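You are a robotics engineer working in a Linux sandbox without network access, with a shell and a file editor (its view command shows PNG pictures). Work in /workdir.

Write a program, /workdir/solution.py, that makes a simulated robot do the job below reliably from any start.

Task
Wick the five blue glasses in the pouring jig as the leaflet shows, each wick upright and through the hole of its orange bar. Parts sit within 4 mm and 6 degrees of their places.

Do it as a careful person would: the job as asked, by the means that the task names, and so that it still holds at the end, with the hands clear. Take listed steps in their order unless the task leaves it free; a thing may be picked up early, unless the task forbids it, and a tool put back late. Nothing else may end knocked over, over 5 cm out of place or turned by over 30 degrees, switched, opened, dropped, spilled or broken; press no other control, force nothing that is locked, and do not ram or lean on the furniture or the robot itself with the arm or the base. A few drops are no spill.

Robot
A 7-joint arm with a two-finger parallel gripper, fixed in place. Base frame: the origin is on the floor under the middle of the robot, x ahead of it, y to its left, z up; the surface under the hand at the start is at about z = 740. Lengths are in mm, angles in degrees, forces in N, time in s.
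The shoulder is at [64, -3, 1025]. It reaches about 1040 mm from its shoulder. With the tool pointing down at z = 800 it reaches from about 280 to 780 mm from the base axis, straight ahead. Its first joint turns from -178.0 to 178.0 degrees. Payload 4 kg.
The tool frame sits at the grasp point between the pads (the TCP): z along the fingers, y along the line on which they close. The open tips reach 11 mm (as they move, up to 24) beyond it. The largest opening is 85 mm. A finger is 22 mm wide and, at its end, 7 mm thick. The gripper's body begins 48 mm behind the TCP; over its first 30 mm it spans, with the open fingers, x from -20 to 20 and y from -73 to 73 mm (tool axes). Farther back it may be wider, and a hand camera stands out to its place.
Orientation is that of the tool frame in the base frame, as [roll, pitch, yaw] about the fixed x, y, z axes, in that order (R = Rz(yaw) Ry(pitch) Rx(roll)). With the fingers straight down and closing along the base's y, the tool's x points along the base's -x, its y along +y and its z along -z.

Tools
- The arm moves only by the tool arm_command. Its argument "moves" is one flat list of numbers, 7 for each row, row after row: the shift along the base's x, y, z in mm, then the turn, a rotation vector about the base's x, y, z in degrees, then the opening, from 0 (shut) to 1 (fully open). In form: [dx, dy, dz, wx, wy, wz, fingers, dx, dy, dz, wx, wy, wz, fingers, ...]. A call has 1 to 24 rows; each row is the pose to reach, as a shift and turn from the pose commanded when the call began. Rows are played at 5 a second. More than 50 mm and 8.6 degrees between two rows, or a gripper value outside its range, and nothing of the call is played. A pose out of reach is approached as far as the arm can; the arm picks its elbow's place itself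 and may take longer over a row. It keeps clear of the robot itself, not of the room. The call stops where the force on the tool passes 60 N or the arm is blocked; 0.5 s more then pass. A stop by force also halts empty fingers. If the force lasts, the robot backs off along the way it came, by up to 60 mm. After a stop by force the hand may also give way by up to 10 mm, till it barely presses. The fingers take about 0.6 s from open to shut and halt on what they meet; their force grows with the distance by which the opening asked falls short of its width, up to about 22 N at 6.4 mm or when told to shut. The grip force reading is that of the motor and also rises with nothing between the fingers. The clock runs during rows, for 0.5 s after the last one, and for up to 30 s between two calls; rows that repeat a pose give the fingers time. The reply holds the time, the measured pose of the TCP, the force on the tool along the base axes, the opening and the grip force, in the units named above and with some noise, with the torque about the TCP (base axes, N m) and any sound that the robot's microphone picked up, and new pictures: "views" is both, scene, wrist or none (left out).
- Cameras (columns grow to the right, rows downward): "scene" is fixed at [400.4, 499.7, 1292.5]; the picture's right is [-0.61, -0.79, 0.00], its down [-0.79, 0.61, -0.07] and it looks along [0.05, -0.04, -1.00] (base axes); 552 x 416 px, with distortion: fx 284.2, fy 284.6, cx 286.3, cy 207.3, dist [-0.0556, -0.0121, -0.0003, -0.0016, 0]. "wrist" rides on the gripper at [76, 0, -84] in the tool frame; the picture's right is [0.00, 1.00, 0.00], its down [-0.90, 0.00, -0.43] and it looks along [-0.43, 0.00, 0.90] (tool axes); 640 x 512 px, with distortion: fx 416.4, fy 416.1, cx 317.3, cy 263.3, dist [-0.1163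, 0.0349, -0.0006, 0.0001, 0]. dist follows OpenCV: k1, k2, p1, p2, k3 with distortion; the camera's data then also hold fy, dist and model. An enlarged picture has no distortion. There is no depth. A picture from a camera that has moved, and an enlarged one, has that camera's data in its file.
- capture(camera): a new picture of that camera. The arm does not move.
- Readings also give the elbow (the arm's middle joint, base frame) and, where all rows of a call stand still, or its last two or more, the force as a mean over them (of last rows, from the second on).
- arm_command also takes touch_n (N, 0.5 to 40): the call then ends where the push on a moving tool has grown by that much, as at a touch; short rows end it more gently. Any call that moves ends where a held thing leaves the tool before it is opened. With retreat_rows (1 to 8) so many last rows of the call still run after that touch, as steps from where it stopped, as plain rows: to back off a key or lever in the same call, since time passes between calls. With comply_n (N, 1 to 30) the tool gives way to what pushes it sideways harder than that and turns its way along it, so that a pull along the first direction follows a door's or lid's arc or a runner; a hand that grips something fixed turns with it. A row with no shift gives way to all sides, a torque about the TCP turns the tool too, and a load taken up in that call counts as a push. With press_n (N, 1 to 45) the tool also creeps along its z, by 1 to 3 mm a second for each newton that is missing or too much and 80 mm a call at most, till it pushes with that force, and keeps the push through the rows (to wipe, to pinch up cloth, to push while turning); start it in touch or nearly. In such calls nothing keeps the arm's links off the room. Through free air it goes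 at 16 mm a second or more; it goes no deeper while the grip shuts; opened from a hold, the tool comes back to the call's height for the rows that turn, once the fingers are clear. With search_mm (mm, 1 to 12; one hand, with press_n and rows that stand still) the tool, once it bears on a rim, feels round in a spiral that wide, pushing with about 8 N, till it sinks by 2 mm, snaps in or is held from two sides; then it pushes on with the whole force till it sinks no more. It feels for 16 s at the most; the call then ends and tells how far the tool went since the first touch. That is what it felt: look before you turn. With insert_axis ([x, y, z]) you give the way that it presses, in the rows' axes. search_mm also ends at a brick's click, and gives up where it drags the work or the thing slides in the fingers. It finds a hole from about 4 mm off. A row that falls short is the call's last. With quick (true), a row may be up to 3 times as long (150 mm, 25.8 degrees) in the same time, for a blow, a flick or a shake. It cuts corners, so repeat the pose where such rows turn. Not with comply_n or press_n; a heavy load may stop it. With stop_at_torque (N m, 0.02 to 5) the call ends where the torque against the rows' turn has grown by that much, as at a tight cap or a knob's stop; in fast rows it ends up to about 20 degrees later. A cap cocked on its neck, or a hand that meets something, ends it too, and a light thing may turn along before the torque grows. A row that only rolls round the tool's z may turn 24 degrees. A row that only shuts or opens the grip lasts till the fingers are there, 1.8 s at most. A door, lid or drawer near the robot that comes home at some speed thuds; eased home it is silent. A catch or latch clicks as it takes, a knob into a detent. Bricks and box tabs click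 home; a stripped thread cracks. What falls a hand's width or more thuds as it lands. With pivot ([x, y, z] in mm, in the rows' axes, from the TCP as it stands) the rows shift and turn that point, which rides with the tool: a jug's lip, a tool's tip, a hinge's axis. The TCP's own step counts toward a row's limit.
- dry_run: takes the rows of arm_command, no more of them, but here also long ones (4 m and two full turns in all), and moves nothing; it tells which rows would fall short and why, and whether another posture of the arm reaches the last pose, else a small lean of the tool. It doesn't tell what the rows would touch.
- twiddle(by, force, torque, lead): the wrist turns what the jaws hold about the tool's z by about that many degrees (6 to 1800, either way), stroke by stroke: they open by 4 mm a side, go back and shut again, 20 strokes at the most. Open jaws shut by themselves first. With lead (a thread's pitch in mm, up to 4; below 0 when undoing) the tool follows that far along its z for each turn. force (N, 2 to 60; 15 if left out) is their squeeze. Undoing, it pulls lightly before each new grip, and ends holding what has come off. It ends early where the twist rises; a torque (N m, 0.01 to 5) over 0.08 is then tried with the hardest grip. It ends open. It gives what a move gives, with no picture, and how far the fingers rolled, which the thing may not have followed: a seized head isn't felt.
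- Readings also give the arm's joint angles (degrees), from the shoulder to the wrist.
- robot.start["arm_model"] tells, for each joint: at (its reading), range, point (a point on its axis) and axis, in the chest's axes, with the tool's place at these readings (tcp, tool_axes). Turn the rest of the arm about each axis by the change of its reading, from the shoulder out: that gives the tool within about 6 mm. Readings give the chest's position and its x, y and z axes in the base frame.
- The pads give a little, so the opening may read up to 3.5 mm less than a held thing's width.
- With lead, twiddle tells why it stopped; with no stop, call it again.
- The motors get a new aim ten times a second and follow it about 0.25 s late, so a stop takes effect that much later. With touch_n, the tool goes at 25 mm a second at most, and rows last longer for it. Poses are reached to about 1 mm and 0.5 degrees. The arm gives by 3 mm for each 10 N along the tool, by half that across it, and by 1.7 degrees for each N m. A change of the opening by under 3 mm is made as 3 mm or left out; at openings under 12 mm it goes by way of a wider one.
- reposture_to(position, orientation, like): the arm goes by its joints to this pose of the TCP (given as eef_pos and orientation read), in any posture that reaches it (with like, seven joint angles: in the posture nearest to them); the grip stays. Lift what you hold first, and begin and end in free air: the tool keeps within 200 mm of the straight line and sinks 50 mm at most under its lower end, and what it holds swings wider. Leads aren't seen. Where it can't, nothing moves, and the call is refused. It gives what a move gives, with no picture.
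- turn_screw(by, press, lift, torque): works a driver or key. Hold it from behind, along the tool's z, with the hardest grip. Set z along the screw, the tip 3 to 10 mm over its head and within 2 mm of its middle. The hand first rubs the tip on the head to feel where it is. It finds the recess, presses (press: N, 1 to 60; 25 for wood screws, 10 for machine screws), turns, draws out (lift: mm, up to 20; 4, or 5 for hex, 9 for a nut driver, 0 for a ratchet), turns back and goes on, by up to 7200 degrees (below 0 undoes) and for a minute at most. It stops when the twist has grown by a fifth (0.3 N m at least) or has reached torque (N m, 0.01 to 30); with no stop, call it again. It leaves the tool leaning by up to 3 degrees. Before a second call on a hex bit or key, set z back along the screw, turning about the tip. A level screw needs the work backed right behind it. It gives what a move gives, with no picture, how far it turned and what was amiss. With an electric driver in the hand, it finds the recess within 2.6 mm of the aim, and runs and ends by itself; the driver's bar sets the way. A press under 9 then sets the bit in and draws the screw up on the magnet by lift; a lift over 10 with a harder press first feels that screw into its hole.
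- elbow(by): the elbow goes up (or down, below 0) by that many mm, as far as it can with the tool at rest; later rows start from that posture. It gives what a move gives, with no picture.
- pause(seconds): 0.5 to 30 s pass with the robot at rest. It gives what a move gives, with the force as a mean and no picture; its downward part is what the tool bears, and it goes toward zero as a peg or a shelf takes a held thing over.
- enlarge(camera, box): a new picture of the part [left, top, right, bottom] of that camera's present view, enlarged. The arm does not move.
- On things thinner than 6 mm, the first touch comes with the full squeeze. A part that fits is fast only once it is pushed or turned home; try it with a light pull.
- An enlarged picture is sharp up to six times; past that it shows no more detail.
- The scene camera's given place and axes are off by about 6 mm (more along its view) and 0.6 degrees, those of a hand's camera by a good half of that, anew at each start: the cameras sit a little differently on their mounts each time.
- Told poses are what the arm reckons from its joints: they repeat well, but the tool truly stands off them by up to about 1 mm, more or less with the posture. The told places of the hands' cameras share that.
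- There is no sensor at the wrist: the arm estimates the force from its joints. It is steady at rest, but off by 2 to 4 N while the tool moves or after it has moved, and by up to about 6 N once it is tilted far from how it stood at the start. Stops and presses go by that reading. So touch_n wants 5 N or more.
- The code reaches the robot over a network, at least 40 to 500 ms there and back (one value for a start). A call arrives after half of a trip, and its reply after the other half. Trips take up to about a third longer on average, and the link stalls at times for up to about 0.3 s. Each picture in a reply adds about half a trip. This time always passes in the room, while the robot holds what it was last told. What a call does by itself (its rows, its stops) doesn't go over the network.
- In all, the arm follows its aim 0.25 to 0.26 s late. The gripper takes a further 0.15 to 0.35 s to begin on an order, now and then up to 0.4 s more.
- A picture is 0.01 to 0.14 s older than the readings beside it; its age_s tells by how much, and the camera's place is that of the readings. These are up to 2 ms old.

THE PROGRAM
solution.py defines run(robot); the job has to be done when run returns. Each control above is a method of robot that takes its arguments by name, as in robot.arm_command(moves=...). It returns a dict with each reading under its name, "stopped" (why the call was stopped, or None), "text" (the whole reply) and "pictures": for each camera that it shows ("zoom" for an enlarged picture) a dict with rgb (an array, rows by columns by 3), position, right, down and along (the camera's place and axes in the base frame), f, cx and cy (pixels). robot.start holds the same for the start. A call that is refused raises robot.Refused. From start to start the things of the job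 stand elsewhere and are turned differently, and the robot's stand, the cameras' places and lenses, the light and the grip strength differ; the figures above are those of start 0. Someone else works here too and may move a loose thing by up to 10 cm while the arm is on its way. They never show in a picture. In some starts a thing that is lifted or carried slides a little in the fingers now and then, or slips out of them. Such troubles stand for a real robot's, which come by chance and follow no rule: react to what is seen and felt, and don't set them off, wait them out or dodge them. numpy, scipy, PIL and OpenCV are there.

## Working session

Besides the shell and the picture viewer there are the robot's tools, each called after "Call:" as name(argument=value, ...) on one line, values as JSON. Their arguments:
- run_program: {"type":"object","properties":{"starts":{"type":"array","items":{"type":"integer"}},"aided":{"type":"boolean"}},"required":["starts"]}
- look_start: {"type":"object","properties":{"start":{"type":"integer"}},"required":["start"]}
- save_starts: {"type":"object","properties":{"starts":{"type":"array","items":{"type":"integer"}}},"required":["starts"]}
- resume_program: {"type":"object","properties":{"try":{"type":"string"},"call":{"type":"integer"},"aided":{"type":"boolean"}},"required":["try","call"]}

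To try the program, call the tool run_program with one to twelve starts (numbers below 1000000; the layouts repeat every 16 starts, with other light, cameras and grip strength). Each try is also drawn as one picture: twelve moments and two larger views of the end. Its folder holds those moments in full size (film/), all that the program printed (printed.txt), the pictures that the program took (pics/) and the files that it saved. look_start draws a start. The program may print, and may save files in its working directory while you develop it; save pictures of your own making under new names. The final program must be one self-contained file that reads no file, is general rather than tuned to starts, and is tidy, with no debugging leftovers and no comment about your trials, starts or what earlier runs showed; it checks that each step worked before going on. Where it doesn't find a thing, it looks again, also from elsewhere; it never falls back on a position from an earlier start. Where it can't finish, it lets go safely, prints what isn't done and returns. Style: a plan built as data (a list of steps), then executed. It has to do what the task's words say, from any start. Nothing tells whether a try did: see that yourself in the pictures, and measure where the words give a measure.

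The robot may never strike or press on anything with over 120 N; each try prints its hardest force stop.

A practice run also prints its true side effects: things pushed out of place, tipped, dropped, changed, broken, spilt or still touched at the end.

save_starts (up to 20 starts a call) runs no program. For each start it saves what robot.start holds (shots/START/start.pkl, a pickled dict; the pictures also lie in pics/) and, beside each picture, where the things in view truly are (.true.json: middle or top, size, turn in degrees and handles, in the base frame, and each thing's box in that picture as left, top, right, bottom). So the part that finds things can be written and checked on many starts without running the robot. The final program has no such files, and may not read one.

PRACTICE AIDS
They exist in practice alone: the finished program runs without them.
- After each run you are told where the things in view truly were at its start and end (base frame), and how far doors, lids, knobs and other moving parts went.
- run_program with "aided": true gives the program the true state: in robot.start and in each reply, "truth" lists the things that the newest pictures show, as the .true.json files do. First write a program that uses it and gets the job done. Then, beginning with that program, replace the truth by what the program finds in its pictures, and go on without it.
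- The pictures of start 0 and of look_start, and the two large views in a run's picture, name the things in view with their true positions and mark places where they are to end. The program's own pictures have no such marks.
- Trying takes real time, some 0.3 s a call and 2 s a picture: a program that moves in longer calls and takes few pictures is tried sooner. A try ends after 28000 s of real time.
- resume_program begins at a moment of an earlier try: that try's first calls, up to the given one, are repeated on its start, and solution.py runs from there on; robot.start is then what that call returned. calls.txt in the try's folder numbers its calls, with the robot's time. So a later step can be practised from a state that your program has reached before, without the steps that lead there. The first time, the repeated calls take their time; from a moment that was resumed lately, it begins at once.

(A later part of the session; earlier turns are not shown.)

```bash
cd /workdir && cat src/10_head.py src/20_view.py
```

```text
"""Wick five glasses: glasses into the jig, wicks into the glasses, bars over the wicks.

Lengths are in mm and angles in degrees, in the robot's base frame unless noted.
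"""
import itertools
from collections import Counter
from dataclasses import dataclass
from typing import Callable

import cv2
import numpy as np
from scipy.ndimage import gaussian_filter1d, label, map_coordinates, maximum_filter
from scipy.optimize import least_squares
from scipy.sparse.csgraph import dijkstra
from scipy.spatial.transform import Rotation

# The parts.
COUNT = 5
TABLE_Z = 740.0
JIG_SIZE = np.array([380.0, 75.0, 20.0])
SEAT_PITCH, SEAT_RADIUS, SEAT_FLOOR = 75.0, 23.3, 6.2
RACK_SIZE = np.array([210.0, 34.0, 9.5])
RACK_PITCH, RACK_FLOOR = 42.0, 4.0
GLASS_HEIGHT, GLASS_RADIUS, GLASS_FOOT, GLASS_FLOOR = 60.0, 26.0, 18.0, 7.0
WICK_LENGTH, ROD_RADIUS, DISC_RADIUS = 100.0, 1.5, 10.0
BAR_SIZE = np.array([76.0, 24.0, 15.0])
BAR_PLATE, BAR_FOOT, HOLE_RADIUS = 8.0, 9.0, 2.2
LEAFLET_WIDTH, LEAFLET_LENGTH, LEAFLET_DEPTH, LEAFLET_LEAN = 420.0, 297.0, 145.0, 15.0

# The robot.
UPPER_ARM, FOREARM, HAND_LENGTH = 420.9, 314.4, 309.5
SHOULDER = np.array([60.0, 0.0, 1025.0])
OPEN = 85.0
CAMERA_AT = np.array([76.7, 0.0, -84.2])
CAMERA_LOOKS = np.array([-0.43, 0.0, 0.903])
FINGERS_DOWN = np.diag([1.0, -1.0, -1.0])
UP = np.array([0.0, 0.0, 1.0])


class Trouble(Exception):
    """A step did not go as planned; it may be tried again."""


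# ---------------------------------------------------------------- geometry

def turn(axes, angles):
    return Rotation.from_euler(axes, angles, degrees=True).as_matrix()


def turn_by(vector):
    return Rotation.from_rotvec(vector, degrees=True).as_matrix()


def wrap(angle, period=360.0):
    return (angle + period / 2) % period - period / 2


def unit(vector):
    return vector / np.linalg.norm(vector, axis=-1, keepdims=True)


def bearing(vector):
    return float(np.degrees(np.arctan2(vector[1], vector[0])))


def level(angle):
    """The horizontal unit vector with this bearing."""
    return turn("z", angle)[:, 0]


def at_height(point, z):
    return np.array([point[0], point[1], z], float)


def apart(a, b):
    """Horizontal distance."""
    return float(np.hypot(a[0] - b[0], a[1] - b[1]))


def ramp(values, low, high):
    return np.clip((values - low) / (high - low), 0, 1)


def circle(count):
    """Radial and tangent unit vectors round the z axis."""
    a = np.linspace(0, 2 * np.pi, count, endpoint=False)
    return np.stack([np.cos(a), np.sin(a), 0 * a], 1), np.stack([-np.sin(a), np.cos(a), 0 * a], 1)


@dataclass(eq=False)
class Pose:
    """A rigid frame: origin p and axes R."""
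    p: np.ndarray
    R: np.ndarray

    @staticmethod
    def flat(point, yaw):
        return Pose(np.array(point, float), turn("z", yaw))

    @staticmethod
    def hand(point, head, lean=0.0, roll=0.0):
        """Tool pose: the camera's side points along `head`, and the fingers lean that way."""
        return Pose(np.array(point, float), turn("ZYX", [head, -lean, roll]) @ FINGERS_DOWN)

    def __matmul__(self, other):
        return Pose(self.p + self.R @ other.p, self.R @ other.R)

    def inverse(self):
        back = np.linalg.inv(self.R)
        return Pose(-back @ self.p, back)

    def outer(self, points):
        return np.asarray(points, float) @ self.R.T + self.p

    def inner(self, points):
        return (np.asarray(points, float) - self.p) @ self.R

    def shifted(self, by):
        return Pose(self.p + by, self.R)

    def nudged(self, x):
        """Shifted by x[:3] and turned by x[3:], both in its own axes."""
        return self @ Pose(np.asarray(x[:3], float), turn_by(x[3:6]))

    def hand_angles(self):
        """Head, lean and roll of a tool pose."""
        return Rotation.from_matrix(self.R @ FINGERS_DOWN).as_euler("ZYX", degrees=True) * [1, -1, 1]

    def angle_to(self, other):
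        """The angle between the two z axes."""
        return float(np.degrees(np.arccos(np.clip(self.R[:, 2] @ other.R[:, 2], -1, 1))))

    @property
    def yaw(self):
        return bearing(self.R[:, 0])

    @property
    def tilt(self):
        return float(np.degrees(np.arccos(np.clip(self.R[2, 2], -1, 1))))


# ---------------------------------------------------------------- pictures

class Mount:
    """How a camera differs from its told data (shift, turn, focal length), and its colour for grey."""

    def __init__(self):
        self.error = np.zeros(7)
        self.grey = None


class View:
    """One picture with its camera model; `screen` is a pose with boxes that block the sight."""

    def __init__(self, picture, mount, screen=None):
        self.mount, self.screen = mount, screen
        rgb = np.asarray(picture["rgb"], np.float32)
        if mount.grey is None:
            mount.grey = grey_of(rgb)
        self.rgb = rgb / mount.grey.astype(np.float32)
        u, _, vt = np.linalg.svd(np.column_stack([picture["right"], picture["down"], picture["along"]]))
        self.told = Pose(np.array(picture["position"], float), u @ vt)
        self.told_focal = np.array([picture["f"], picture.get("fy", picture["f"])], float)
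        self.centre = np.array([picture["cx"], picture["cy"]], float)
        self.dist = np.array(picture.get("dist", np.zeros(5)), float)
        self.size = np.array(rgb.shape[1::-1])
        self.channels = {}

    @property
    def pose(self):
        return self.told.nudged(self.mount.error)

    @property
    def focal(self):
        return self.told_focal * (1 + self.mount.error[6])

    def project(self, points):
        local = self.pose.inner(points)
        depth = np.maximum(local[..., 2], 1e-3)
        x, y = local[..., 0] / depth, local[..., 1] / depth
        k1, k2, p1, p2, k3 = self.dist
        r = np.minimum(x * x + y * y, 2.0)
        radial = 1 + r * (k1 + r * (k2 + r * k3))
        bent = np.stack([x * radial + 2 * p1 * x * y + p2 * (r + 2 * x * x),
                         y * radial + 2 * p2 * x * y + p1 * (r + 2 * y * y)], -1)
        return np.clip(bent * self.focal + self.centre, -2e4, 2e4)

    def rays(self, pixels):
        bent = (np.asarray(pixels, float) - self.centre) / self.focal
        flat = cv2.undistortPoints(bent.reshape(-1, 1, 2), np.eye(3), self.dist).reshape(bent.shape)
        return np.concatenate([flat, np.ones_like(flat[..., :1])], -1) @ self.pose.R.T

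    def on_plane(self, pixels, z):
        rays, eye = self.rays(pixels), self.pose.p
        return eye + rays * ((z - eye[2]) / np.minimum(rays[..., 2], -0.05))[..., None]

    def shows(self, points, margin=0.0):
        pixels = self.project(points)
        return np.all((pixels >= margin) & (pixels <= self.size - 1 - margin), -1)

    def unscreened(self, points):
        if self.screen is None:
            return np.ones(np.shape(points)[:-1], bool)
        frame, boxes = self.screen
        eye = frame.inner(self.pose.p)
        cuts = (boxes - eye[:, None]) / ((frame.inner(points) - eye)[..., None, :, None] + 1e-9)
        enter, leave = cuts.min(-1).max(-1), cuts.max(-1).min(-1)
        return ~np.any((enter < leave) & (enter < 1) & (leave > 0), -1)

    def blot_out(self, clouds):
        """Add the channel "hidden": 1 where the fingers or one of these clouds of points appear."""
        mask = np.zeros(self.rgb.shape[:2], np.uint8)
        frame, boxes = self.screen
        for cloud in clouds + [frame.outer(box_corners(box[None])) for box in boxes[:6]]:
            cv2.fillConvexPoly(mask, cv2.convexHull(np.int32(self.project(cloud))), 1)
        self.channels["hidden"] = cv2.dilate(mask, np.ones((9, 9))).astype(np.float32)

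    def scale_at(self, point):
        """Pixels per mm."""
        return self.focal[0] / max(self.pose.inner(point)[2], 1.0)

    def channel(self, name):
        """Brightness on a log scale, or a colour contrast that does not depend on the shading."""
        if name not in self.channels:
            red, green, blue = np.moveaxis(cv2.GaussianBlur(self.rgb, (0, 0), 0.7) + 0.06, -1, 0)
            self.channels[name] = {
                "light": lambda: np.log((red + green + blue) / 3),
                "dark": lambda: -np.log((red + green + blue) / 3),
                "warm": lambda: (red - blue) / (red + blue),
                "cold": lambda: (blue - red) / (red + blue),
                "red": lambda: (red - green) / (red + green),
                "blue": lambda: np.log(blue),
                "cream": lambda: 0.5 * self.channel("light") - 5 * np.abs(self.channel("warm") - 0.06),
                "thin": lambda: unlike_around(self.channel("light")) + unlike_around(4 * self.channel("warm")),
            }[name]().astype(np.float32)
        return self.channels[name]

    def sample(self, name, points):
        """A channel's values where these points appear; NaN outside the picture."""
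        pixels = self.project(points)
        return map_coordinates(self.channel(name), [pixels[..., 1], pixels[..., 0]], order=1, cval=np.nan)


def unlike_around(image):
    """By how much each pixel differs from most of those near it."""
    levels = np.uint8(np.clip(128 + 60 * image, 0, 255))
    return np.abs(levels - cv2.medianBlur(levels, 15).astype(np.float32)) / 60


def grey_of(rgb):
    """The colour of the neutral surfaces that fill most of a picture."""
    pixels = cv2.blur(rgb, (5, 5))[::4, ::4].reshape(-1, 3) + 1.0
    pixels = pixels[pixels.sum(1) > 0.8 * np.median(pixels.sum(1))]
    tint = np.log(pixels[:, [0, 2]] / pixels[:, [1]])
    neutral = np.linalg.norm(tint - np.median(tint, 0), axis=1) < 0.08
    return np.median(pixels[neutral] if neutral.sum() > 50 else pixels, 0)


def ground_of(view, z, step, margin=0.0):
    """A level grid of points over all that a view shows at this height within the robot's reach."""
    corners = view.on_plane([[0, 0], [view.size[0], 0], [0, view.size[1]], view.size, view.centre], z)[:, :2]
    low, high = np.clip(corners.min(0), -1100, 1000), np.clip(corners.max(0), -1000, 1100)
    return grid(Pose.flat(at_height((low + high) / 2, z), 0), *((high - low) / 2 + margin), step)


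def grid(frame, half_x, half_y, step):
    """Points on a frame's xy plane, rows along its y and columns along its x."""
    nx, ny = int(half_x / step), int(half_y / step)
    x, y = np.meshgrid(np.arange(-nx, nx + 1) * step, np.arange(-ny, ny + 1) * step)
    return frame.outer(np.stack([x, y, 0 * x], -1))


def find_edges(view, channel, points, tangents, normals, reach, least):
    """Seek, within `reach` mm of each model point, where the channel falls along the normal."""
    pixels = view.project(points)
    along = view.project(points + tangents) - pixels
    scale = view.focal[0] / np.maximum(view.pose.inner(points)[:, 2], 1.0)
    along = unit(along + 1e-9)
    across = np.stack([along[:, 1], -along[:, 0]], 1)
    across *= np.where(np.sum(across * (view.project(points + normals) - pixels), 1) < 0, -1, 1)[:, None]
    span = np.clip(reach * np.median(scale), 2.5, 60)
    steps = np.arange(-span, span + 0.01, 0.5)
    spots = (pixels[:, None, None] + steps[None, :, None, None] * across[:, None, None]
             + np.arange(-2, 3)[None, None, :, None] * along[:, None, None])

    def fall_of(image):
        profile = map_coordinates(image, [spots[..., 1], spots[..., 0]], order=1, cval=np.nan).mean(2)
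        return -2 * gaussian_filter1d(profile, 1.5, order=1, axis=1, mode="nearest")

    fall = fall_of(view.channel(channel))
    seen = ~np.isnan(fall).any(1)
    fall, rows = np.nan_to_num(fall), np.arange(len(points))
    coarse = fall.argmax(1)
    found = seen & (fall[rows, coarse] > least) & (coarse > 0) & (coarse < len(steps) - 1)
    # A colour contrast peaks a little on the darker side; the plain colours show where the edge is.
    change = np.nan_to_num(np.linalg.norm([fall_of(view.rgb[..., k]) for k in range(3)], axis=0))
    peak = np.clip((change * (np.abs(np.arange(len(steps)) - coarse[:, None]) <= 3)).argmax(1), 1, len(steps) - 2)
    before, top, after = (change[rows, peak + k] for k in (-1, 0, 1))
    fine = steps[peak] + 0.25 * (before - after) / np.minimum(before - 2 * top + after, -1e-9)
    offset = np.where((top >= before) & (top >= after), fine, steps[coarse])
    return pixels + np.where(found, offset, 0)[:, None] * across, across / scale[:, None], found, seen


def fit_edges(views, outline, pose, spread, reaches, about=None, mount_spread=None):
    """Move a model until its outline lies on the edges in the views.

    `outline(view, pose)` lists groups (channel, points, tangents, normals, least contrast) in the
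    model's frame. `spread` is how far the pose may be shifted and turned, in its own frame or in
    the frame `about`. With `mount_spread` the camera's mount is fitted too, with the open fingers
    as a second model. Returns the pose and the share of the outline in sight that lies on an edge.
    """
    mount, about = views[0].mount, about or pose
    local, calibrating = about.inverse() @ pose, mount_spread is not None
    spread = np.r_[spread, mount_spread if calibrating else []]
    x = np.r_[np.zeros(6), mount.error if calibrating else []]

    def misses(x):
        if calibrating:
            mount.error = x[6:].copy()
        moved = about.nudged(x) @ local
        return np.concatenate([np.sum((view.project((fixed or moved).outer(points)) - targets) * across, 1)
                               for view, fixed, points, targets, across in matches])

    def residuals(x):
        miss = misses(x) / max(0.3, reach / 5)
        return np.r_[np.sign(miss) * np.sqrt(np.log1p(miss * miss)), x / spread]

    for reach in reaches:
        moved, matches, visible, total = about.nudged(x) @ local, [], 0, 0
        for view in views:
            groups = [(None, group) for group in outline(view, moved)]
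            groups += [(view.screen[0], group) for group in FINGER_OUTLINE] if calibrating else []
            for fixed, (channel, points, tangents, normals, least) in groups:
                frame = fixed or moved
                targets, across, found, seen = find_edges(
                    view, channel, frame.outer(points), tangents @ frame.R.T, normals @ frame.R.T, reach, least)
                if fixed is None:
                    seen &= view.unscreened(frame.outer(points))
                matches.append((view, fixed, points[found & seen], targets[found & seen], across[found & seen]))
                visible, total = visible + seen.sum(), total + len(seen)
        if sum(len(match[2]) for match in matches) < 12:
            return moved, 0.0
        x = least_squares(residuals, x, x_scale=spread, max_nfev=12).x
    return about.nudged(x) @ local, float(np.sum(np.abs(misses(x)) < 0.9) / max(visible, 0.6 * total / len(views)))


def seek_outline(view, outline, poses, radius, step=1.0):
    """Slide the model level, in each of the poses, to where its outline has the most contrast."""
    best, shifts = (-1.0, poses[0]), int(radius / step)
    eye, centre = view.pose.p, poses[0].outer(outline(view, poses[0])[0][1]).mean(0)
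    half = shifts + int(70 / step)
    ground = grid(Pose.flat(centre, 0), (half + 0.5) * step, (half + 0.5) * step, step)
    channel, _, _, _, least = outline(view, poses[0])[0]
    image = np.where(view.unscreened(ground), view.sample(channel, ground), np.nan)
    side = max(step, 1.2 / view.scale_at(centre), 0.8)
    for pose in poses:
        _, points, _, normals, _ = outline(view, pose)[0]
        cells = []
        for sign in (-1, 1):
            rays = pose.outer(points + sign * side * normals) - eye
            flat = eye + rays * ((centre[2] - eye[2]) / rays[:, 2:])
            cells.append(np.clip(np.rint((flat - centre)[:, 1::-1] / step).astype(int) + half - shifts,
                                 0, 2 * (half - shifts)))
        score = np.zeros((2 * shifts + 1,) * 2, np.float32)
        for (r0, c0), (r1, c1) in zip(*cells):
            fall = image[r0:r0 + len(score), c0:c0 + len(score)] - image[r1:r1 + len(score), c1:c1 + len(score)]
            score += np.nan_to_num(np.clip(fall / (5 * least), -1, 1)) / len(points)
        row, column = np.unravel_index(score.argmax(), score.shape)
        if score[row, column] > best[0]:
            best = (float(score[row, column]), pose.shifted(step * np.array([column - shifts, row - shifts, 0.0])))
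    return best[1], best[0]


def block_edges(size, spacing):
    """Points on a block's edges and the normals of the two faces that meet there.

    The block's frame sits in the middle of its bottom face.
    """
    edges, axes = [], np.eye(3)
    for along in range(3):
        first, second = np.delete(np.arange(3), along)
        half = size[along] / 2 - 2.0
        run = np.linspace(-half, half, max(2, int(2 * half / spacing)))
        for one, other in itertools.product((-1, 1), repeat=2):
            middle = (one * axes[first] + other * axes[second] + UP) * size / 2
            edges += [(middle + step * axes[along], one * axes[first], other * axes[second]) for step in run]
    return np.array(edges)


def silhouette(view, pose, edges):
    """Points, tangents and outward normals of the edges that bound the model in this view."""
    sight = unit(pose.inner(view.pose.p) - edges[:, 0])
    facing = np.sum(edges[:, 1:] * sight[:, None], 2) > 0
    edges, sight = edges[facing[:, 0] != facing[:, 1]], sight[facing[:, 0] != facing[:, 1]]
    tangents = np.cross(edges[:, 1], edges[:, 2])
    normals = unit(np.cross(tangents, sight))
    return edges[:, 0], tangents, normals * np.sign(np.sum(normals * (edges[:, 1] + edges[:, 2]), 1))[:, None]


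def finger_outline():
    """Edges of the open fingers' rounded tips that stand out against the table, in the tool frame."""
    x, y, z = np.eye(3)
    rows = []
    for side in (-1, 1):
        rows += [([-11.0, side * OPEN / 2, depth], z, -side * y) for depth in np.linspace(-12, 5, 12)]
        rows += [([across, side * OPEN / 2, 11.0], x, -side * y) for across in np.linspace(-6, 6, 10)]
        rows += [([9.5, side * (OPEN / 2 + out), 11.0], y, x) for out in np.linspace(1.5, 5.5, 8)]
    return [("dark", *map(np.array, zip(*rows)), 0.03)]


FINGER_OUTLINE = finger_outline()
```

```bash
cd /workdir && cat src/40_parts.py
```

```text
# ---------------------------------------------------------------- the parts

def bar_edges():
    """A block with a gap between its two feet."""
    edges = block_edges(BAR_SIZE, 2.0)
    x, z = np.abs(edges[:, 0, 0]), edges[:, 0, 2]
    feet = BAR_SIZE[0] / 2 - BAR_FOOT
    edges[(z == 0) & (x < feet - 3), 0, 2] = BAR_SIZE[2] - BAR_PLATE
    return edges[(z > 0) | (x > feet + 3)]


BAR_EDGES = bar_edges()


def bar_outline(view, pose):
    groups = [("warm", *silhouette(view, pose, BAR_EDGES), 0.03)]
    if view.scale_at(pose.p) > 2 and pose.tilt < 30:
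        radial, tangents = circle(16)
        far_wall = radial @ pose.inner(view.pose.p) < 0
        rim = radial * HOLE_RADIUS + np.outer(BAR_SIZE[2] - 1.5 * far_wall, UP)
        groups.append(("warm", rim, tangents, -radial, 0.02))
    return groups


def rim_curve(count=96):
    """Points and tangents along a glass's rim: eight petals, one of them on the x axis."""
    def curve(angle):
        dip = 1 - np.abs(np.cos(4 * angle)) ** 0.65
        radius = GLASS_RADIUS - 0.3 - 4.7 * dip
        return np.stack([radius * np.cos(angle), radius * np.sin(angle), GLASS_HEIGHT - 1 - 3.7 * dip], 1)

    angle = (np.arange(count) + 0.5) * 2 * np.pi / count
    return curve(angle), unit(curve(angle + 0.01) - curve(angle - 0.01))


RIM_POINTS, RIM_TANGENTS = rim_curve()


def cone_edges(sides=24):
    """The glass as a plain cone with flat sides, in the form that block_edges gives."""
    radial, tangents = circle(sides)
    foot, rim = 0.96 * GLASS_FOOT * radial, 0.96 * GLASS_RADIUS * radial + (GLASS_HEIGHT - 1.5) * UP
    walls, up = unit(np.cross(tangents, rim - foot)), np.tile(UP, (sides, 1))
    skew = tangents * np.tan(np.pi / sides)
    edges = [(foot + share * (rim - foot), unit(walls - skew), unit(walls + skew)) for share in np.linspace(0.1, 0.9, 12)]
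    return np.concatenate([np.stack(edge, 1) for edge in edges + [(foot, walls, -up), (rim, walls, up)]])


CONE_EDGES = cone_edges()


def cone_outline(view, pose):
    return [("cold", *silhouette(view, pose, CONE_EDGES), 0.008)]


def glass_outline(view, pose):
    """The rim of a standing glass, or the whole of one that lies."""
    if pose.tilt > 30:
        return cone_outline(view, pose)
    normals = unit(np.cross(RIM_TANGENTS, pose.inner(view.pose.p) - RIM_POINTS))
    return [("cold", RIM_POINTS + 0.95 * normals, RIM_TANGENTS, normals, 0.008)]


def rod_outline(view, pose, length=30):
    """The two sides of a wick's upper end."""
    axis = np.outer(np.linspace(WICK_LENGTH - length, WICK_LENGTH - 3, 16), UP)
    side = unit(np.cross(UP, pose.inner(view.pose.p)))
    normals = np.repeat([side, -side], len(axis), 0)
    return [("cream", np.r_[axis, axis] + ROD_RADIUS * normals, np.tile(UP, (len(normals), 1)), normals, 0.02)]


def wick_outline(view, pose):
    """The edge of the wick's metal foot, and its rod."""
    radial, tangents = circle(40)
    return [("blue", radial * DISC_RADIUS + UP, tangents, radial, 0.03)] + rod_outline(view, pose, 88)


def block_cloud(size, spacing):
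    """Points on the top and the sides of a block."""
    half = np.asarray(size, float) / 2
    points = np.stack(np.meshgrid(*[np.linspace(-h, h, int(2 * h / spacing) + 2) for h in half]), -1).reshape(-1, 3)
    return points[np.any(np.abs(points[:, :2]) == half[:2], 1) | (points[:, 2] == half[2])] + half[2] * UP


def round_cloud(*rings):
    """Points on rings round the z axis, each given by its radius and height."""
    return np.concatenate([circle(int(radius) + 1)[0] * radius + z * UP for radius, z in rings])


@dataclass(eq=False)
class Kind:
    """A kind of part. Its frame sits in the middle of its underside."""
    name: str
    size: np.ndarray
    cloud: np.ndarray
    outline: Callable
    colour: Callable
    symmetry: float
    seated_z: float
    seated_yaw: float
    rests: tuple


GLASS = Kind("glass", np.array([2 * GLASS_RADIUS, 2 * GLASS_RADIUS, GLASS_HEIGHT]),
             round_cloud(*zip(np.linspace(GLASS_FOOT, GLASS_RADIUS, 7), np.linspace(0, GLASS_HEIGHT, 7))),
             glass_outline, lambda view, points: ramp(view.sample("cold", points), 0.03, 0.09),
             45.0, SEAT_FLOOR, 0.0, (0, 84))
WICK = Kind("wick", np.array([2 * DISC_RADIUS, 2 * DISC_RADIUS, WICK_LENGTH]),
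            round_cloud((DISC_RADIUS, 0), *[(ROD_RADIUS, z) for z in np.linspace(5, WICK_LENGTH, 16)]),
            wick_outline, lambda view, points: (ramp(view.sample("thin", points), 0.04, 0.14)
                                                * ramp(view.sample("cream", points), -0.5, -0.3)),
            0.0, SEAT_FLOOR + GLASS_FLOOR, 0.0, (0, 95))
BAR = Kind("bar", BAR_SIZE, block_cloud(BAR_SIZE, 7.0),
           bar_outline, lambda view, points: (ramp(view.sample("warm", points), 0.2, 0.35)
                                              * ramp(view.sample("red", points), 0.14, 0.2)
                                              * ramp(view.sample("light", points), -0.55, -0.35)),
           180.0, SEAT_FLOOR + GLASS_HEIGHT + BAR_PLATE - BAR_SIZE[2], 90.0, (0, 90, -90, 180))
KINDS = (GLASS, WICK, BAR)


@dataclass(eq=False)
class Part:
    kind: Kind
    pose: Pose

    @property
    def cloud(self):
        return self.pose.outer(self.kind.cloud)

    @property
    def middle(self):
        return self.pose.outer(self.kind.size[2] / 2 * UP)

    @property
    def lift(self):
        """How far its lowest point is above the table."""
        return self.cloud[:, 2].min() - TABLE_Z


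STANDING = [6, 6, 0.01, 0.01, 0.01, 5]


def locate(kind, view, near, radius):
    """The upright pose, within `radius` of `near` and at its height, that fits best, and how well."""
    yaws = np.arange(0, max(kind.symmetry, 1), 5.0)
    pose, _ = seek_outline(view, kind.outline, [Pose.flat(near, yaw) for yaw in yaws], radius)
    return fit_edges([view], kind.outline, pose, STANDING, [2.5, 1.2])


def patches(kind, view):
    """Rough places on the table where a view shows a patch of this kind's colour."""
    ground = ground_of(view, TABLE_Z + 0.75 * kind.size[2], 4.0)
    colour = cv2.GaussianBlur(np.nan_to_num(kind.colour(view, ground)).astype(np.float32), (0, 0), 3.0)
    return ground[(colour == maximum_filter(colour, 9)) & (colour > 0.3)]


def locate_held(kind, view, tool, held):
    """The part's pose in the tool frame, allowing for a slide since it was at `held`, and the fit."""
    def refined(pose, spread=(3, 1, 4, 1.5, 5, 1.5)):
        spread = np.r_[spread[:5], 5 if kind is GLASS else spread[5]]
        pose, share = fit_edges([view], kind.outline, pose, spread, [2.0, 1.2, 0.8], about=tool)
        return tool.inverse() @ pose, share

    fits = [refined(tool @ held)]
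    yaws = np.arange(-20, 21, 5.0) if kind is GLASS else [0.0]
    for sink, swing in itertools.product((0, 5, 11, 18), (0, 6, -6, 13, -13)):
        if max(share for _, share in fits) > 0.85:
            break
        slid = (tool.nudged([0, 0, 0, 0, swing, 0]) @ held).shifted(-sink * UP)
        twins = [slid @ Pose.flat([0, 0, 0], yaw) for yaw in yaws]
        fits.append(refined(seek_outline(view, kind.outline, twins, 4.0)[0]))
    best, still = max(fits, key=lambda fit: fit[1]), refined(tool @ held, (0.3, 0.3, 0.3, 0.05, 0.05, 0.3))
    # A small tilt is hard to tell from noise, so it counts only where the part would not fit without it.
    if still[1] > best[1] - 0.06 and still[0].angle_to(best[0]) < (3 if kind is GLASS else 8):
        return still
    return best


def on_table(view, point):
    """Whether the grey table top shows round this point."""
    ring = at_height(point, TABLE_Z) + np.concatenate([radius * circle(24)[0] for radius in (30, 45)])
    return np.mean((np.abs(view.sample("warm", ring)) < 0.06) & (view.sample("light", ring) > -0.6)) > 0.2
```

```bash
cd /workdir && cat src/50_fallen.py src/60_arm.py
```

```text
# ---------------------------------------------------------------- parts that have fallen

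def resting(kind, roll):
    """A part rolled about its x axis, with its middle over the origin and its lowest point at zero."""
    pose = Pose(np.zeros(3), turn("x", roll)) @ Pose.flat(-kind.size[2] / 2 * UP, 0)
    return pose.shifted(-pose.outer(kind.cloud)[:, 2].min() * UP)


def nearest_rest(kind, pose):
    roll = np.degrees(np.arctan2(pose.R[2, 1], pose.R[2, 2]))
    return min(kind.rests, key=lambda rest: abs(wrap(rest - roll)))


def axes_along(axis):
    """Axes with this z axis and a level x axis."""
    return turn("ZX", [bearing(axis) + 90, np.degrees(np.arccos(np.clip(axis[2], -1, 1)))])


def blobs(kind, views, centre, known):
    """Clusters of points above the table, largest first, that have a kind's colour from all sides."""
    space = np.array([grid(centre.shifted(z * UP), 215, 215, 2.5) for z in range(3, 125, 3)])
    ayes = noes = 0
    for view in views:
        view.blot_out(known)
        colour = np.where(view.sample("hidden", space) < 0.5, kind.colour(view, space), np.nan)
        ayes, noes = ayes + (colour > 0.5), noes + (colour < 0.25)
    agreed = (ayes >= 2) & (ayes > 2 * noes)
    labels = label(maximum_filter(agreed, 3))[0] * agreed
    sizes = np.bincount(labels.ravel())[1:]
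    return [space[labels == k + 1] for k in np.argsort(-sizes)[:3] if sizes[k] > 12]


def rough_poses(kind, blob):
    """The poses in which a part might fill this blob."""
    middle = blob.mean(0)
    axis = np.linalg.svd(blob - middle, full_matrices=False)[2][0]
    if kind is WICK:
        runs = [(up, (blob - middle) @ up) for up in (axis, -axis)]
        return [Pose(middle + start * up, axes_along(up))
                for up, run in runs for start in (run.min(), run.max() - WICK_LENGTH)]
    if kind is BAR:
        turns = [turn("ZX", [bearing(axis), rest]) for rest in kind.rests]
    else:
        turns = [np.eye(3)] + [axes_along(level(yaw)) for yaw in range(0, 360, 30)]
    return [Pose(middle - R[:, 2] * kind.size[2] / 2, R) for R in turns]


def refit(kind, views, pose, spread, reaches):
    """Fit a part in any attitude; `spread` is for shifts of its middle and turns about the base's axes."""
    about = Pose.flat(Part(kind, pose).middle, 0)
    pose, share = fit_edges(views, cone_outline if kind is GLASS else kind.outline, pose, spread, reaches, about)
    return (pose if kind is BAR else Pose(pose.p, axes_along(pose.R[:, 2]))), share


def locate_fallen(kind, views, centre, known):
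    """The pose and fit of a part near `centre` that is none of the `known` clouds.

    It is taken to lie on the table, or else level on something, unless it fits clearly better aslant.
    """
    fits = [(None, 0.0)]
    for rough in [pose for blob in blobs(kind, views, centre, known) for pose in rough_poses(kind, blob)]:
        free, share = refit(kind, views, rough, [6, 6, 8, 10, 10, 10], [8, 4, 2, 1.2])
        if share > 0.3:
            middle = Part(kind, free).middle
            low = Pose.flat(at_height(middle, TABLE_Z), free.yaw) @ resting(kind, nearest_rest(kind, free))
            raised = low.shifted(middle - Part(kind, low).middle)
            raised, raised_share = refit(kind, views, raised, [6, 6, 6, 0.01, 0.01, 5], [3, 1.2])
            fits += [refit(kind, views, low, STANDING, [3, 1.2]), (raised, raised_share - 0.06), (free, share - 0.1)]
    return max((fit for fit in fits if fit[0] is None or Part(kind, fit[0]).lift > -2), key=lambda fit: fit[1])


# ---------------------------------------------------------------- the arm

def joints_for(pose):
    """Joint angles that reach a tool pose with the elbow up, or None."""
    wrist = pose.p - HAND_LENGTH * pose.R[:, 2] - SHOULDER
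    span = np.linalg.norm(wrist)
    if not UPPER_ARM - FOREARM < span < UPPER_ARM + FOREARM:
        return None
    swing = np.arctan2(wrist[1], wrist[0])
    elbow = np.arccos((span ** 2 - UPPER_ARM ** 2 - FOREARM ** 2) / (2 * UPPER_ARM * FOREARM))
    pitch = np.arccos(wrist[2] / span) - np.arccos((UPPER_ARM ** 2 + span ** 2 - FOREARM ** 2) / (2 * UPPER_ARM * span))
    rest = turn("ZY", np.degrees([swing, pitch + elbow])).T @ pose.R
    return np.degrees([swing, pitch, 0.0, elbow, -np.arctan2(rest[1, 2], rest[0, 2]),
                       np.arccos(np.clip(rest[2, 2], -1, 1)), np.arctan2(rest[2, 1], rest[2, 0])])


def ease(pose):
    """Degrees left before the arm is stretched, folded, at a joint's end or with its wrist straight."""
    q = joints_for(pose)
    if q is None:
        return -90.0
    return min(q[3] - 16, 138 - q[3], q[5] - 16, 112 - q[5], 100 - abs(q[4]), 168 - abs(q[6]))


def unwound_angles(pose):
    """Hand angles, with the head counted so that the last joint never has to pass its end."""
    angles, q = pose.hand_angles(), joints_for(pose)
    middle = bearing(pose.p - SHOULDER) if q is None else q[0] + q[6]
    angles[0] = middle + wrap(angles[0] - middle)
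    return angles


def between(start, goal, step, swing, gentle=False):
    """Tool poses from start (left out) to goal, at most `step` mm and `swing` degrees apart."""
    first, last = unwound_angles(start), unwound_angles(goal)
    length = max(np.linalg.norm(goal.p - start.p) / step, np.linalg.norm(last - first) / swing)
    strides = np.ones(max(1, int(np.ceil(length + (1.0 if gentle else 0.0)))))
    if gentle and len(strides) > 2:
        strides[[0, -1]] = 0.5
    return [Pose.hand(start.p + share * (goal.p - start.p), *(first + share * (last - first)))
            for share in np.cumsum(strides) / strides.sum()]


def tip_reach(opening):
    """How far the fingertips stand beyond the TCP."""
    return np.sqrt(57.15 ** 2 - (opening / 2 - 5.8) ** 2) - 32.8


def hand_boxes(opening):
    """The hand as boxes in the tool frame: rows of x, y and z bounds."""
    tip, pad = tip_reach(opening), opening / 2
    finger = [(-11, 11, pad, pad + 7, tip - 7, tip), (-11, 11, pad, pad + 14, tip - 42, tip - 6),
              (-19, 19, pad, pad + 30, tip - 66, tip - 42)]
    links = 58 + 0.18 * opening
    body = [(-20, 20, -links, links, -105, -48), (-38, 38, -43, 43, -150, -78), (-56, -30, -20, 20, -130, -75),
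            (30, 99, -23, 23, -120, -76), (30, 80, -47, 47, -190, -125), (-45, 45, -45, 45, -360, -140)]
    mirrored = [(x0, x1, -y1, -y0, z0, z1) for x0, x1, y0, y1, z0, z1 in finger]
    return np.array(finger + mirrored + body, float).reshape(-1, 3, 2)


def box_corners(boxes):
    picks = np.array(list(itertools.product((0, 1), repeat=3)))
    return boxes[:, np.arange(3), picks].reshape(-1, 3)


def gap_to_boxes(points, boxes, far=60.0):
    """Distance from the nearest point to the boxes, up to `far`; below zero inside one."""
    near = points[np.all((points > boxes[..., 0].min(0) - far) & (points < boxes[..., 1].max(0) + far), 1)]
    if not len(near):
        return far
    beyond = np.abs(near[:, None] - boxes.mean(2)) - (boxes[..., 1] - boxes[..., 0]) / 2
    gaps = np.sqrt((np.maximum(beyond, 0) ** 2).sum(2)) + np.minimum(beyond.max(2), 0)
    return min(far, float(gaps.min()))


class Arm:
    """Moves the tool and takes pictures, and keeps track of the pose that was last commanded."""

    def __init__(self, robot):
        self.robot = robot
        self.mount = Mount()
        self.reading = robot.start
        self.aim = self.pose
        self.opening = min(OPEN, robot.start["width"])

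    @property
    def pose(self):
        return Pose(np.array(self.reading["eef_pos"], float), turn("xyz", self.reading["orientation"]))

    @property
    def width(self):
        return self.reading["width"]

    def play(self, poses, **options):
        """Run through the poses; returns why the arm stopped early, or None."""
        for first in range(0, len(poses), 20):
            part, rows = poses[first:first + 20], []
            for pose in part:
                twist = Rotation.from_matrix(pose.R @ self.aim.R.T).as_rotvec(degrees=True)
                rows += [*(pose.p - self.aim.p), *twist, self.opening / OPEN]
            self.reading = self.robot.arm_command(moves=[float(value) for value in rows], **options)
            short = [f"{key}: {text}" for key, text in self.reading.items() if key.startswith("out of reach")]
            stopped = self.reading["stopped"] or (short[0] if short else None)
            self.aim = self.pose if stopped or np.linalg.norm(self.pose.p - part[-1].p) > 2.5 else part[-1]
            if stopped:
                return stopped
        return None

    def go(self, *goals, step=40.0, settle=3):
        """Move through free air."""
        poses, start = [], self.aim
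        for goal in goals:
            poses += between(start, goal, step, 8.0, gentle=True) + [goal]
            start = goal
        stopped = self.play(poses + poses[-1:] * settle)
        if stopped:
            raise Trouble(stopped)

    def rise(self, by):
        """Straight up, as far as the arm's reach allows."""
        goals = (self.aim.shifted(height * UP) for height in np.arange(by, 0, -10.0))
        self.go(next((goal for goal in goals if ease(goal) > 0), self.aim), step=15.0)

    def lower(self, goal, step, near=2.0):
        """Down to the goal, or until the tool meets something; returns by how much it stayed above.

        The force reading wavers on the move, so a touch that is not `near` the goal is felt for twice.
        """
        while True:
            before = self.pose.p[2]
            stopped = self.play(between(self.aim, goal, step, 2.0), touch_n=6.0)
            if stopped and "force on the tool" not in stopped:
                raise Trouble(stopped)
            above = self.pose.p[2] - goal.p[2]
            if not stopped or above < near or before - self.pose.p[2] < 1.5:
                return above
            step = min(step, 2.5)

    def grip(self, opening, rows=5):
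        self.opening = float(np.clip(opening, 0, OPEN))
        self.play([self.aim] * rows)

    def view_of(self, picture):
        """The camera's place is taken from the tool's, so that the two share their errors."""
        picture = {**picture, "position": self.pose.outer(CAMERA_AT)}
        return View(picture, self.mount, (self.pose, hand_boxes(self.width)[:7]))

    def look(self):
        return self.view_of(self.robot.capture(camera="wrist")["pictures"]["wrist"])

    def look_at(self, view, points, most=5.0):
        """An enlarged picture of these points, which `view`, taken from here, should show."""
        pixels = np.clip(view.project(points), 0, view.size)
        low, high = pixels.min(0), pixels.max(0)
        size = view.size * np.clip(np.max((high - low) / view.size), 1 / most, 1)
        corner = np.clip((low + high - size) / 2, 0, view.size - size)
        box = [int(value) for value in (*corner, *(corner + size))]
        return self.view_of(self.robot.enlarge(camera="wrist", box=box)["pictures"]["zoom"])


def camera_aimed(target, distance, head, lean):
    """The tool pose from which the hand's camera looks at a target, or the nearest within easy reach."""
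    pose = Pose.hand(target, head, lean)
    pose = pose.shifted(-pose.R @ (CAMERA_AT + distance * CAMERA_LOOKS))
    outward = level(bearing(pose.p - SHOULDER))
    tries = (pose.shifted(by * outward) for by in sorted(range(-400, 200, 10), key=abs))
    return next((near for near in tries if ease(near) >= 8), pose)
```

```bash
cd /workdir && cat src/30_jig.py src/70_bench.py
```

```text
# ---------------------------------------------------------------- the jig, the rack and the leaflet

def seek_block(view, likeness, z, size, step, border):
    """The flat pose at which a block of this size best matches `likeness(points)`, and its score."""
    points = ground_of(view, z, step, size[0] / 2)
    image = np.nan_to_num(likeness(points)).astype(np.float32)
    local = grid(Pose.flat([0, 0, 0], 0), *[size[0] / 2 + 2 * border] * 2, step)
    best = (-1.0, None)
    for yaw in np.arange(0, 180, 2.0):
        beyond = np.abs(local @ turn("z", yaw))[..., :2] - size[:2] / 2
        inside, rim = beyond.max(-1) < 0, (beyond.max(-1) > step) & (beyond.max(-1) < step + border)
        ends = rim & (beyond[..., 0] > 0)
        kernel = inside / inside.sum() - 0.8 * (rim & ~ends) / (rim & ~ends).sum() - 0.2 * ends / ends.sum()
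        score = cv2.filter2D(image, -1, kernel.astype(np.float32), borderType=cv2.BORDER_CONSTANT)
        spot = np.unravel_index(score.argmax(), score.shape)
        if score[spot] > best[0]:
            best = (float(score[spot]), Pose.flat(at_height(points[spot], z - size[2]), yaw))
    return best[1], best[0]


def seek_jig(view):
    """The long dark-brown block, with its y axis pointing away from the robot."""
    def brown(points):
        return (ramp(view.sample("warm", points), 0.05, 0.12) * ramp(view.sample("red", points), 0.04, 0.09)
                * ramp(-view.sample("light", points), 0.05, 0.25))

    pose, score = seek_block(view, brown, TABLE_Z + JIG_SIZE[2], JIG_SIZE, 5.0, 15.0)
    if pose.R[:, 1] @ (pose.p - SHOULDER) < 0:
        pose = Pose.flat(pose.p, pose.yaw + 180)
    return pose, score


def seek_rack(view):
    """The narrow block of light wood that holds the wicks."""
    def wooden(points):
        return (ramp(view.sample("warm", points), 0.08, 0.16) * ramp(-view.sample("red", points), -0.22, -0.16)
                * ramp(view.sample("light", points), -0.7, -0.5))

    return seek_block(view, wooden, TABLE_Z + RACK_SIZE[2], RACK_SIZE, 3.0, 9.0)


def jig_outline(view, pose):
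    return [("warm", *silhouette(view, pose, block_edges(JIG_SIZE, 4.0)), 0.012)]


def rack_outline(view, pose):
    return [("warm", *silhouette(view, pose, block_edges(RACK_SIZE, 3.0)), 0.012)]


def leaflet_face(across, up):
    """Points on the leaflet, whose frame sits in the middle of its front bottom edge."""
    across, up = np.broadcast_arrays(across, up)
    return np.stack([across, 0 * up, up], -1) @ turn("x", -LEAFLET_LEAN).T


def seek_leaflet(views, jig):
    """Where, behind the jig, pale paper borders on darker ground: first its foot, then its sides."""
    def best_of(poses, inside, outside, **contrasts):
        points = np.array([pose.outer([outside, inside]) for pose in poses])
        steps = [np.min([np.diff(view.sample(name, points), axis=1)[:, 0] / full
                         for name, full in contrasts.items()], 0) for view in views]
        steps = np.clip(np.concatenate(steps, 1), -0.3, 1)
        scores = np.nansum(steps, 1) / np.maximum(np.isfinite(steps).sum(1), len(inside))
        return poses[scores.argmax()], float(scores.max())

    run, rise = np.linspace(-0.42, 0.42, 40) * LEAFLET_WIDTH, np.repeat(np.linspace(8, 110, 15), 2)
    side, half = np.tile([-1, 1], 15), LEAFLET_WIDTH / 2
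    pose, foot = best_of([jig @ Pose.flat([0, back, 0], yaw) for back in np.arange(45, 220, 2.0)
                          for yaw in np.arange(-30, 30.1, 0.75)],
                         leaflet_face(run, 3.5), leaflet_face(run, 0) - [0, 4, 0], light=0.06, red=0.012)
    pose, sides = best_of([pose @ Pose.flat([shift, 0, 0], 0) for shift in np.arange(-160, 161, 1.5)],
                          leaflet_face(side * (half - 3.5), rise), leaflet_face(side * (half + 3.5), rise), light=0.1)
    return pose, min(foot, sides)


def behind_leaflet(view, leaflet, points):
    """Whether the leaflet stands between the camera and the points."""
    face = leaflet @ Pose(np.zeros(3), turn("x", -LEAFLET_LEAN))
    eye, ends = face.inner(view.pose.p), face.inner(points)
    share = eye[1] / (eye[1] - ends[..., 1] + 1e-9)
    cut = eye + share[..., None] * (ends - eye)
    return (share > 0) & (share < 1) & (np.abs(cut[..., 0]) < LEAFLET_WIDTH / 2) & (cut[..., 2] < LEAFLET_LENGTH)


# ---------------------------------------------------------------- planning

HOVER = 70.0
BACK_ROOM = 245.0  # The hand stays this near behind the jig, for the table stands at a wall.
LEANS = (0, 10, -10, 20, -20, 30, -30, 40, -40, 50)


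@dataclass(eq=False)
class Grasp:
    """A part's pose in the tool frame, its width between the pads and the opening that clears it."""
    held: Pose
    width: float
    opening: float
    penalty: float = 0.0
    fits_jig: bool = True

    def tool(self, pose):
        return pose @ self.held.inverse()

    def matches(self, width):
        """Whether the fingers stand as they would with the part between them."""
        return abs(width - self.width) < 4.5 and width > 1.2


def bar_grasps(lean):
    """By its ends, as it must go into the jig, or by its sides; off its middle where room is short."""
    sine, cosine = np.sin(np.radians(lean)), np.cos(np.radians(lean))
    for heads, width, offsets in (((90, 270), BAR_SIZE[0], (0, 4, -4, 8, -8)),
                                  ((0, 180), BAR_SIZE[1], (0, 10, -10, 20, -20))):
        tip = tip_reach(width)
        for head, offset in itertools.product(heads, offsets):
            tcp = (2.5 + tip * cosine + 11 * abs(sine)) * UP + (offset - (tip - 8) * sine) * level(head)
            yield Grasp(Pose.hand(tcp, head, lean).inverse(), width, min(width + 10, OPEN),
                        3 * abs(offset) / max(offsets), fits_jig=width == BAR_SIZE[0])


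def glass_grasps(lean):
    for head in range(0, 360, 15):
        yield Grasp(Pose.hand((GLASS_HEIGHT - 8) * UP, head, lean).inverse(), 2 * GLASS_RADIUS - 1.5, 66.0,
                    1.0 * (lean > 10))


def wick_grasps(lean):
    """Near its top. Leaning forward, the shut fingers hide the wick's foot from the camera."""
    for head in range(0, 360, 15):
        yield Grasp(Pose.hand((WICK_LENGTH - 14) * UP, head, lean).inverse(), 2 * ROD_RADIUS, 22.0, 4.0 * (lean > 10))


def grasps(kind):
    """The ways to hold a part that stands upright."""
    for lean in LEANS:
        for grasp in {GLASS: glass_grasps, WICK: wick_grasps, BAR: bar_grasps}[kind](lean):
            grasp.penalty += abs(lean) / 12 + 0.5 * (lean < 0)
            yield grasp


def alike(kind, pose):
    """The poses that look the same as this one."""
    return [pose @ Pose.flat([0, 0, 0], yaw) for yaw in np.arange(0, 360, kind.symmetry or 15)]


def fixture_cloud(size):
    """A block with the tabs by which it is screwed down."""
    return np.r_[block_cloud(size, 6.0), block_cloud([size[0] + 46, 22, 6], 8.0)]


def leaflet_cloud():
    across, up = np.meshgrid(np.linspace(-0.5, 0.5, 43) * LEAFLET_WIDTH, np.linspace(0, LEAFLET_LENGTH, 31))
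    base = block_cloud([LEAFLET_WIDTH, LEAFLET_DEPTH, 4], 12.0) + [0, LEAFLET_DEPTH / 2, 0]
    return np.r_[leaflet_face(across, up).reshape(-1, 3), base]


def nearest_alike(kind, pose, to):
    return min(alike(kind, pose), key=lambda twin: abs(wrap((to.inverse() @ twin).yaw)))


class Bench:
    """What is known to stand on the table, and where that leaves room for the hand."""

    def __init__(self, jig, leaflet):
        self.jig, self.leaflet, self.rack = jig, leaflet, None
        self.loose, self.seated = [], {}
        self.span = np.array([-0.5, 0.5]) * JIG_SIZE[0]

    def place_of(self, kind, seat):
        """Where a part belongs."""
        return self.jig @ Pose.flat([(seat - (COUNT - 1) / 2) * SEAT_PITCH, 0, kind.seated_z], kind.seated_yaw)

    def pockets(self):
        """Where the wicks stand in their rack."""
        return [self.rack.outer([(k - (COUNT - 1) / 2) * RACK_PITCH, 0, RACK_FLOOR]) for k in range(COUNT)]

    def parts(self, kind):
        return [part for part in self.loose + list(self.seated.values()) if part.kind is kind]

    def loose_ones(self, kind):
        return [part for part in self.loose if part.kind is kind]

    def forget(self, part):
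        self.loose = [other for other in self.loose if other is not part]
        self.seated = {key: other for key, other in self.seated.items() if other is not part}

    def settle(self, part, seat):
        self.forget(part)
        self.seated[part.kind, seat] = part

    def add(self, part):
        self.loose.append(part)
        along = self.jig.inner(part.pose.p)[0]
        self.span = np.array([min(self.span[0], along - 55), max(self.span[1], along + 55)])

    def cloud(self, without=None, only_fixed=False):
        clouds = [self.jig.outer(fixture_cloud(JIG_SIZE)), self.leaflet.outer(leaflet_cloud())]
        if self.rack is not None:
            clouds.append(self.rack.outer(fixture_cloud(RACK_SIZE)))
        parts = [] if only_fixed else self.loose + list(self.seated.values())
        return np.concatenate(clouds + [part.cloud for part in parts if part is not without])

    def strain(self, tool, opening, cloud):
        """How awkward it is to come down to a tool pose; infinite if it cannot be done."""
        def gap_at(rises, drift=0.0):
            shifts = (rise * UP + drift * (rise - HOVER) * self.jig.R[:, 0] for rise in rises)
            return min(gap_to_boxes(tool.shifted(shift).inner(near), boxes, 25.0) for shift in shifts)

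        room = min(ease(tool), ease(tool.shifted(HOVER * UP)))
        boxes = hand_boxes(opening)
        along, back, height = self.jig.inner(tool.outer(box_corners(boxes))).T
        if room < 3 or height.min() < 1.5 or back.max() > BACK_ROOM - 3:
            return np.inf
        near = cloud[np.hypot(*(cloud - tool.p)[:, :2].T) < 260]
        gap = gap_at(np.linspace(0, HOVER, 6))
        if gap < 3 or all(gap_at((100, 135, 170), drift) < 8 for drift in (0, -0.5, 0.5)):
            return np.inf
        # Nothing is known about what stands beyond the outermost parts, so the hand keeps near them.
        beyond = max(self.span[0] - along.min(), along.max() - self.span[1], back.max() - BACK_ROOM + 40, 0)
        return 25 / room + 30 / gap + beyond / 10

    def best_placing(self, kind, grasp, place, cloud, known=None):
        """The cost and the part's pose for the easiest way to put a held part down at a place."""
        known, options = {} if known is None else known, []
        for pose in alike(kind, place):
            tool = grasp.tool(pose)
            key = (*np.rint(tool.p), *np.rint(tool.R[:, 0] * 100), *np.rint(tool.R[:, 2] * 100))
            if key not in known:
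                known[key] = self.strain(tool, grasp.opening, cloud)
            options.append((known[key], pose))
        return min(options, key=lambda option: option[0])

    def best_grasp(self, parts, place, hand):
        """The easiest part to fetch and how; one that cannot go straight to its place comes last."""
        best, known, everything = (np.inf, None, None), {}, self.cloud()
        for part in parts:
            cloud, far = self.cloud(without=part), apart(part.pose.p, SHOULDER) / 100
            for grasp in grasps(part.kind):
                tool = grasp.tool(part.pose)
                cost = far + grasp.penalty + abs(unwound_angles(tool)[0] - unwound_angles(hand)[0]) / 150
                if cost < best[0]:
                    cost += self.strain(tool, grasp.opening, cloud)
                if cost < best[0]:
                    around = cloud if apart(part.pose.p, place.p) < 100 else everything
                    placing = self.best_placing(part.kind, grasp, place, around, known if around is everything else None)
                    cost += min(placing[0] if grasp.fits_jig else np.inf, 12.0)
                    if cost < best[0]:
                        best = (cost, part, grasp)
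        return best[1], best[2]

    def within_reach(self, part, straight=False):
        """Whether a part can be fetched, if asked straight for its place, even when the jig is full."""
        full = [Part(kind, self.place_of(kind, seat)).cloud for kind in KINDS for seat in range(COUNT)]
        cloud = np.concatenate([self.cloud(only_fixed=True)] + full)
        return any(np.isfinite(self.strain(grasp.tool(part.pose), grasp.opening, cloud))
                   for grasp in grasps(part.kind) if grasp.fits_jig or not straight)

    def free_spot(self, kind, grasp, near):
        """A roomy place on the table, in front of the jig, where a held part can be taken anew."""
        cloud, options = self.cloud(), []
        for along, back in itertools.product(range(-330, 331, 30), (-80, -105, -130, -155)):
            spot = self.jig.outer([along, back, 3.0])
            room = np.hypot(*(cloud - spot)[:, :2].T).min() - kind.size[0] / 2
            if room > 3 and self.span[0] < along < self.span[1]:
                options.append((200 / min(room, 45) + apart(spot, near) / 150, spot))
        for _, spot in sorted(options, key=lambda option: option[0]):
            yaws = np.arange(0, max(kind.symmetry, 1), 22.5)
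            ways = [self.best_placing(kind, grasp, Pose.flat(spot, yaw), cloud) for yaw in yaws]
            for cost, pose in sorted(ways, key=lambda way: way[0]):
                if cost < 12 and self.within_reach(Part(kind, pose.shifted(-3.0 * UP)), straight=True):
                    return pose
        return None

    def route(self, start, goal, opening, load=None):
        """The corners of a low path on which the hand and its load, a part in the tool frame, stay clear."""
        cloud, boxes = self.cloud(), hand_boxes(opening)

        def gap(tool):
            near = cloud[np.hypot(*(cloud - tool.p)[:, :2].T) < 320]
            gaps = [gap_to_boxes(tool.inner(near), boxes, 25.0),
                    BACK_ROOM - self.jig.inner(tool.outer(box_corners(boxes)))[:, 1].max()]
            if load is not None:
                bounds = np.stack([load.kind.cloud.min(0), load.kind.cloud.max(0)], 1)[None]
                gaps.append(gap_to_boxes((tool @ load.pose).inner(near), bounds, 25.0))
            return min(gaps)

        def clear(pose):
            margin = min(room, *(least + 0.3 * apart(pose.p, end.p) for least, end in ends))
            return ease(pose) > -3 and gap(pose) > margin

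        ends = [(min(gap(end) - 2, 8), end) for end in (start, goal)]
        for room in (20, 7):
            way = cheapest_way([start, goal] + list(self.stopovers(start, goal)), clear)
            if way is not None:
                return way
        raise Trouble("found no clear path")

    def stopovers(self, start, goal):
        """Corners for a path: above and beside its ends, and in the lanes in front of the jig."""
        first, last = unwound_angles(start), unwound_angles(goal)
        heights = min(start.p[2], goal.p[2]) + np.array([0, 20, 40, 60, 80, 105, 135, 170, 230])
        for end, aside in itertools.product((start, goal), (0, -50, 50)):
            foot = end.p + aside * self.jig.R[:, 0]
            yield from (Pose(at_height(foot, z), end.R) for z in heights if z > end.p[2] + (-3 if aside else 3))
        for share, lane, z in itertools.product((0, 0.5, 1), (-45, -85, -135), heights[::2]):
            along, back, _ = self.jig.inner(start.p + share * (goal.p - start.p))
            point = at_height(self.jig.outer([along, min(back, lane), 0]), z)
            for turned, leaning in itertools.product((0, 0.5, 1), (1, 0)):
                yield Pose.hand(point, *((first + turned * (last - first)) * [1, leaning, leaning]))


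def cheapest_way(stops, clear):
    """A short and low way from the first stop to the second by way of others, with every pose clear."""
    points, angles = np.array([stop.p for stop in stops]), np.array([unwound_angles(stop) for stop in stops])
    height = (points[:, 2] - points[:2, 2].min()) / 150
    costs = (np.linalg.norm(points - points[:, None], axis=2) * (1 + height + height[:, None])
             + np.linalg.norm(angles - angles[:, None], axis=2) + 40)
    checked = set()

    def passable(one, other):
        if (other, other) not in checked and not clear(stops[other]):
            costs[:, other] = np.inf
            return False
        checked.add((other, other))
        if (one, other) not in checked:
            poses = between(stops[one], stops[other], 12.0, 6.0)
            if not all(map(clear, poses[3::6] + poses)):
                costs[one, other] = np.inf
                return False
        checked.add((one, other))
        return True

    while clear(stops[1]):
        totals, previous = dijkstra(costs, indices=0, return_predecessors=True)
        if not np.isfinite(totals[1]):
            return None
        way = [1]
        while way[0] != 0:
            way.insert(0, previous[way[0]])
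        if all(map(passable, way, way[1:])):
            return [stops[k] for k in way[1:]]
    return None
```

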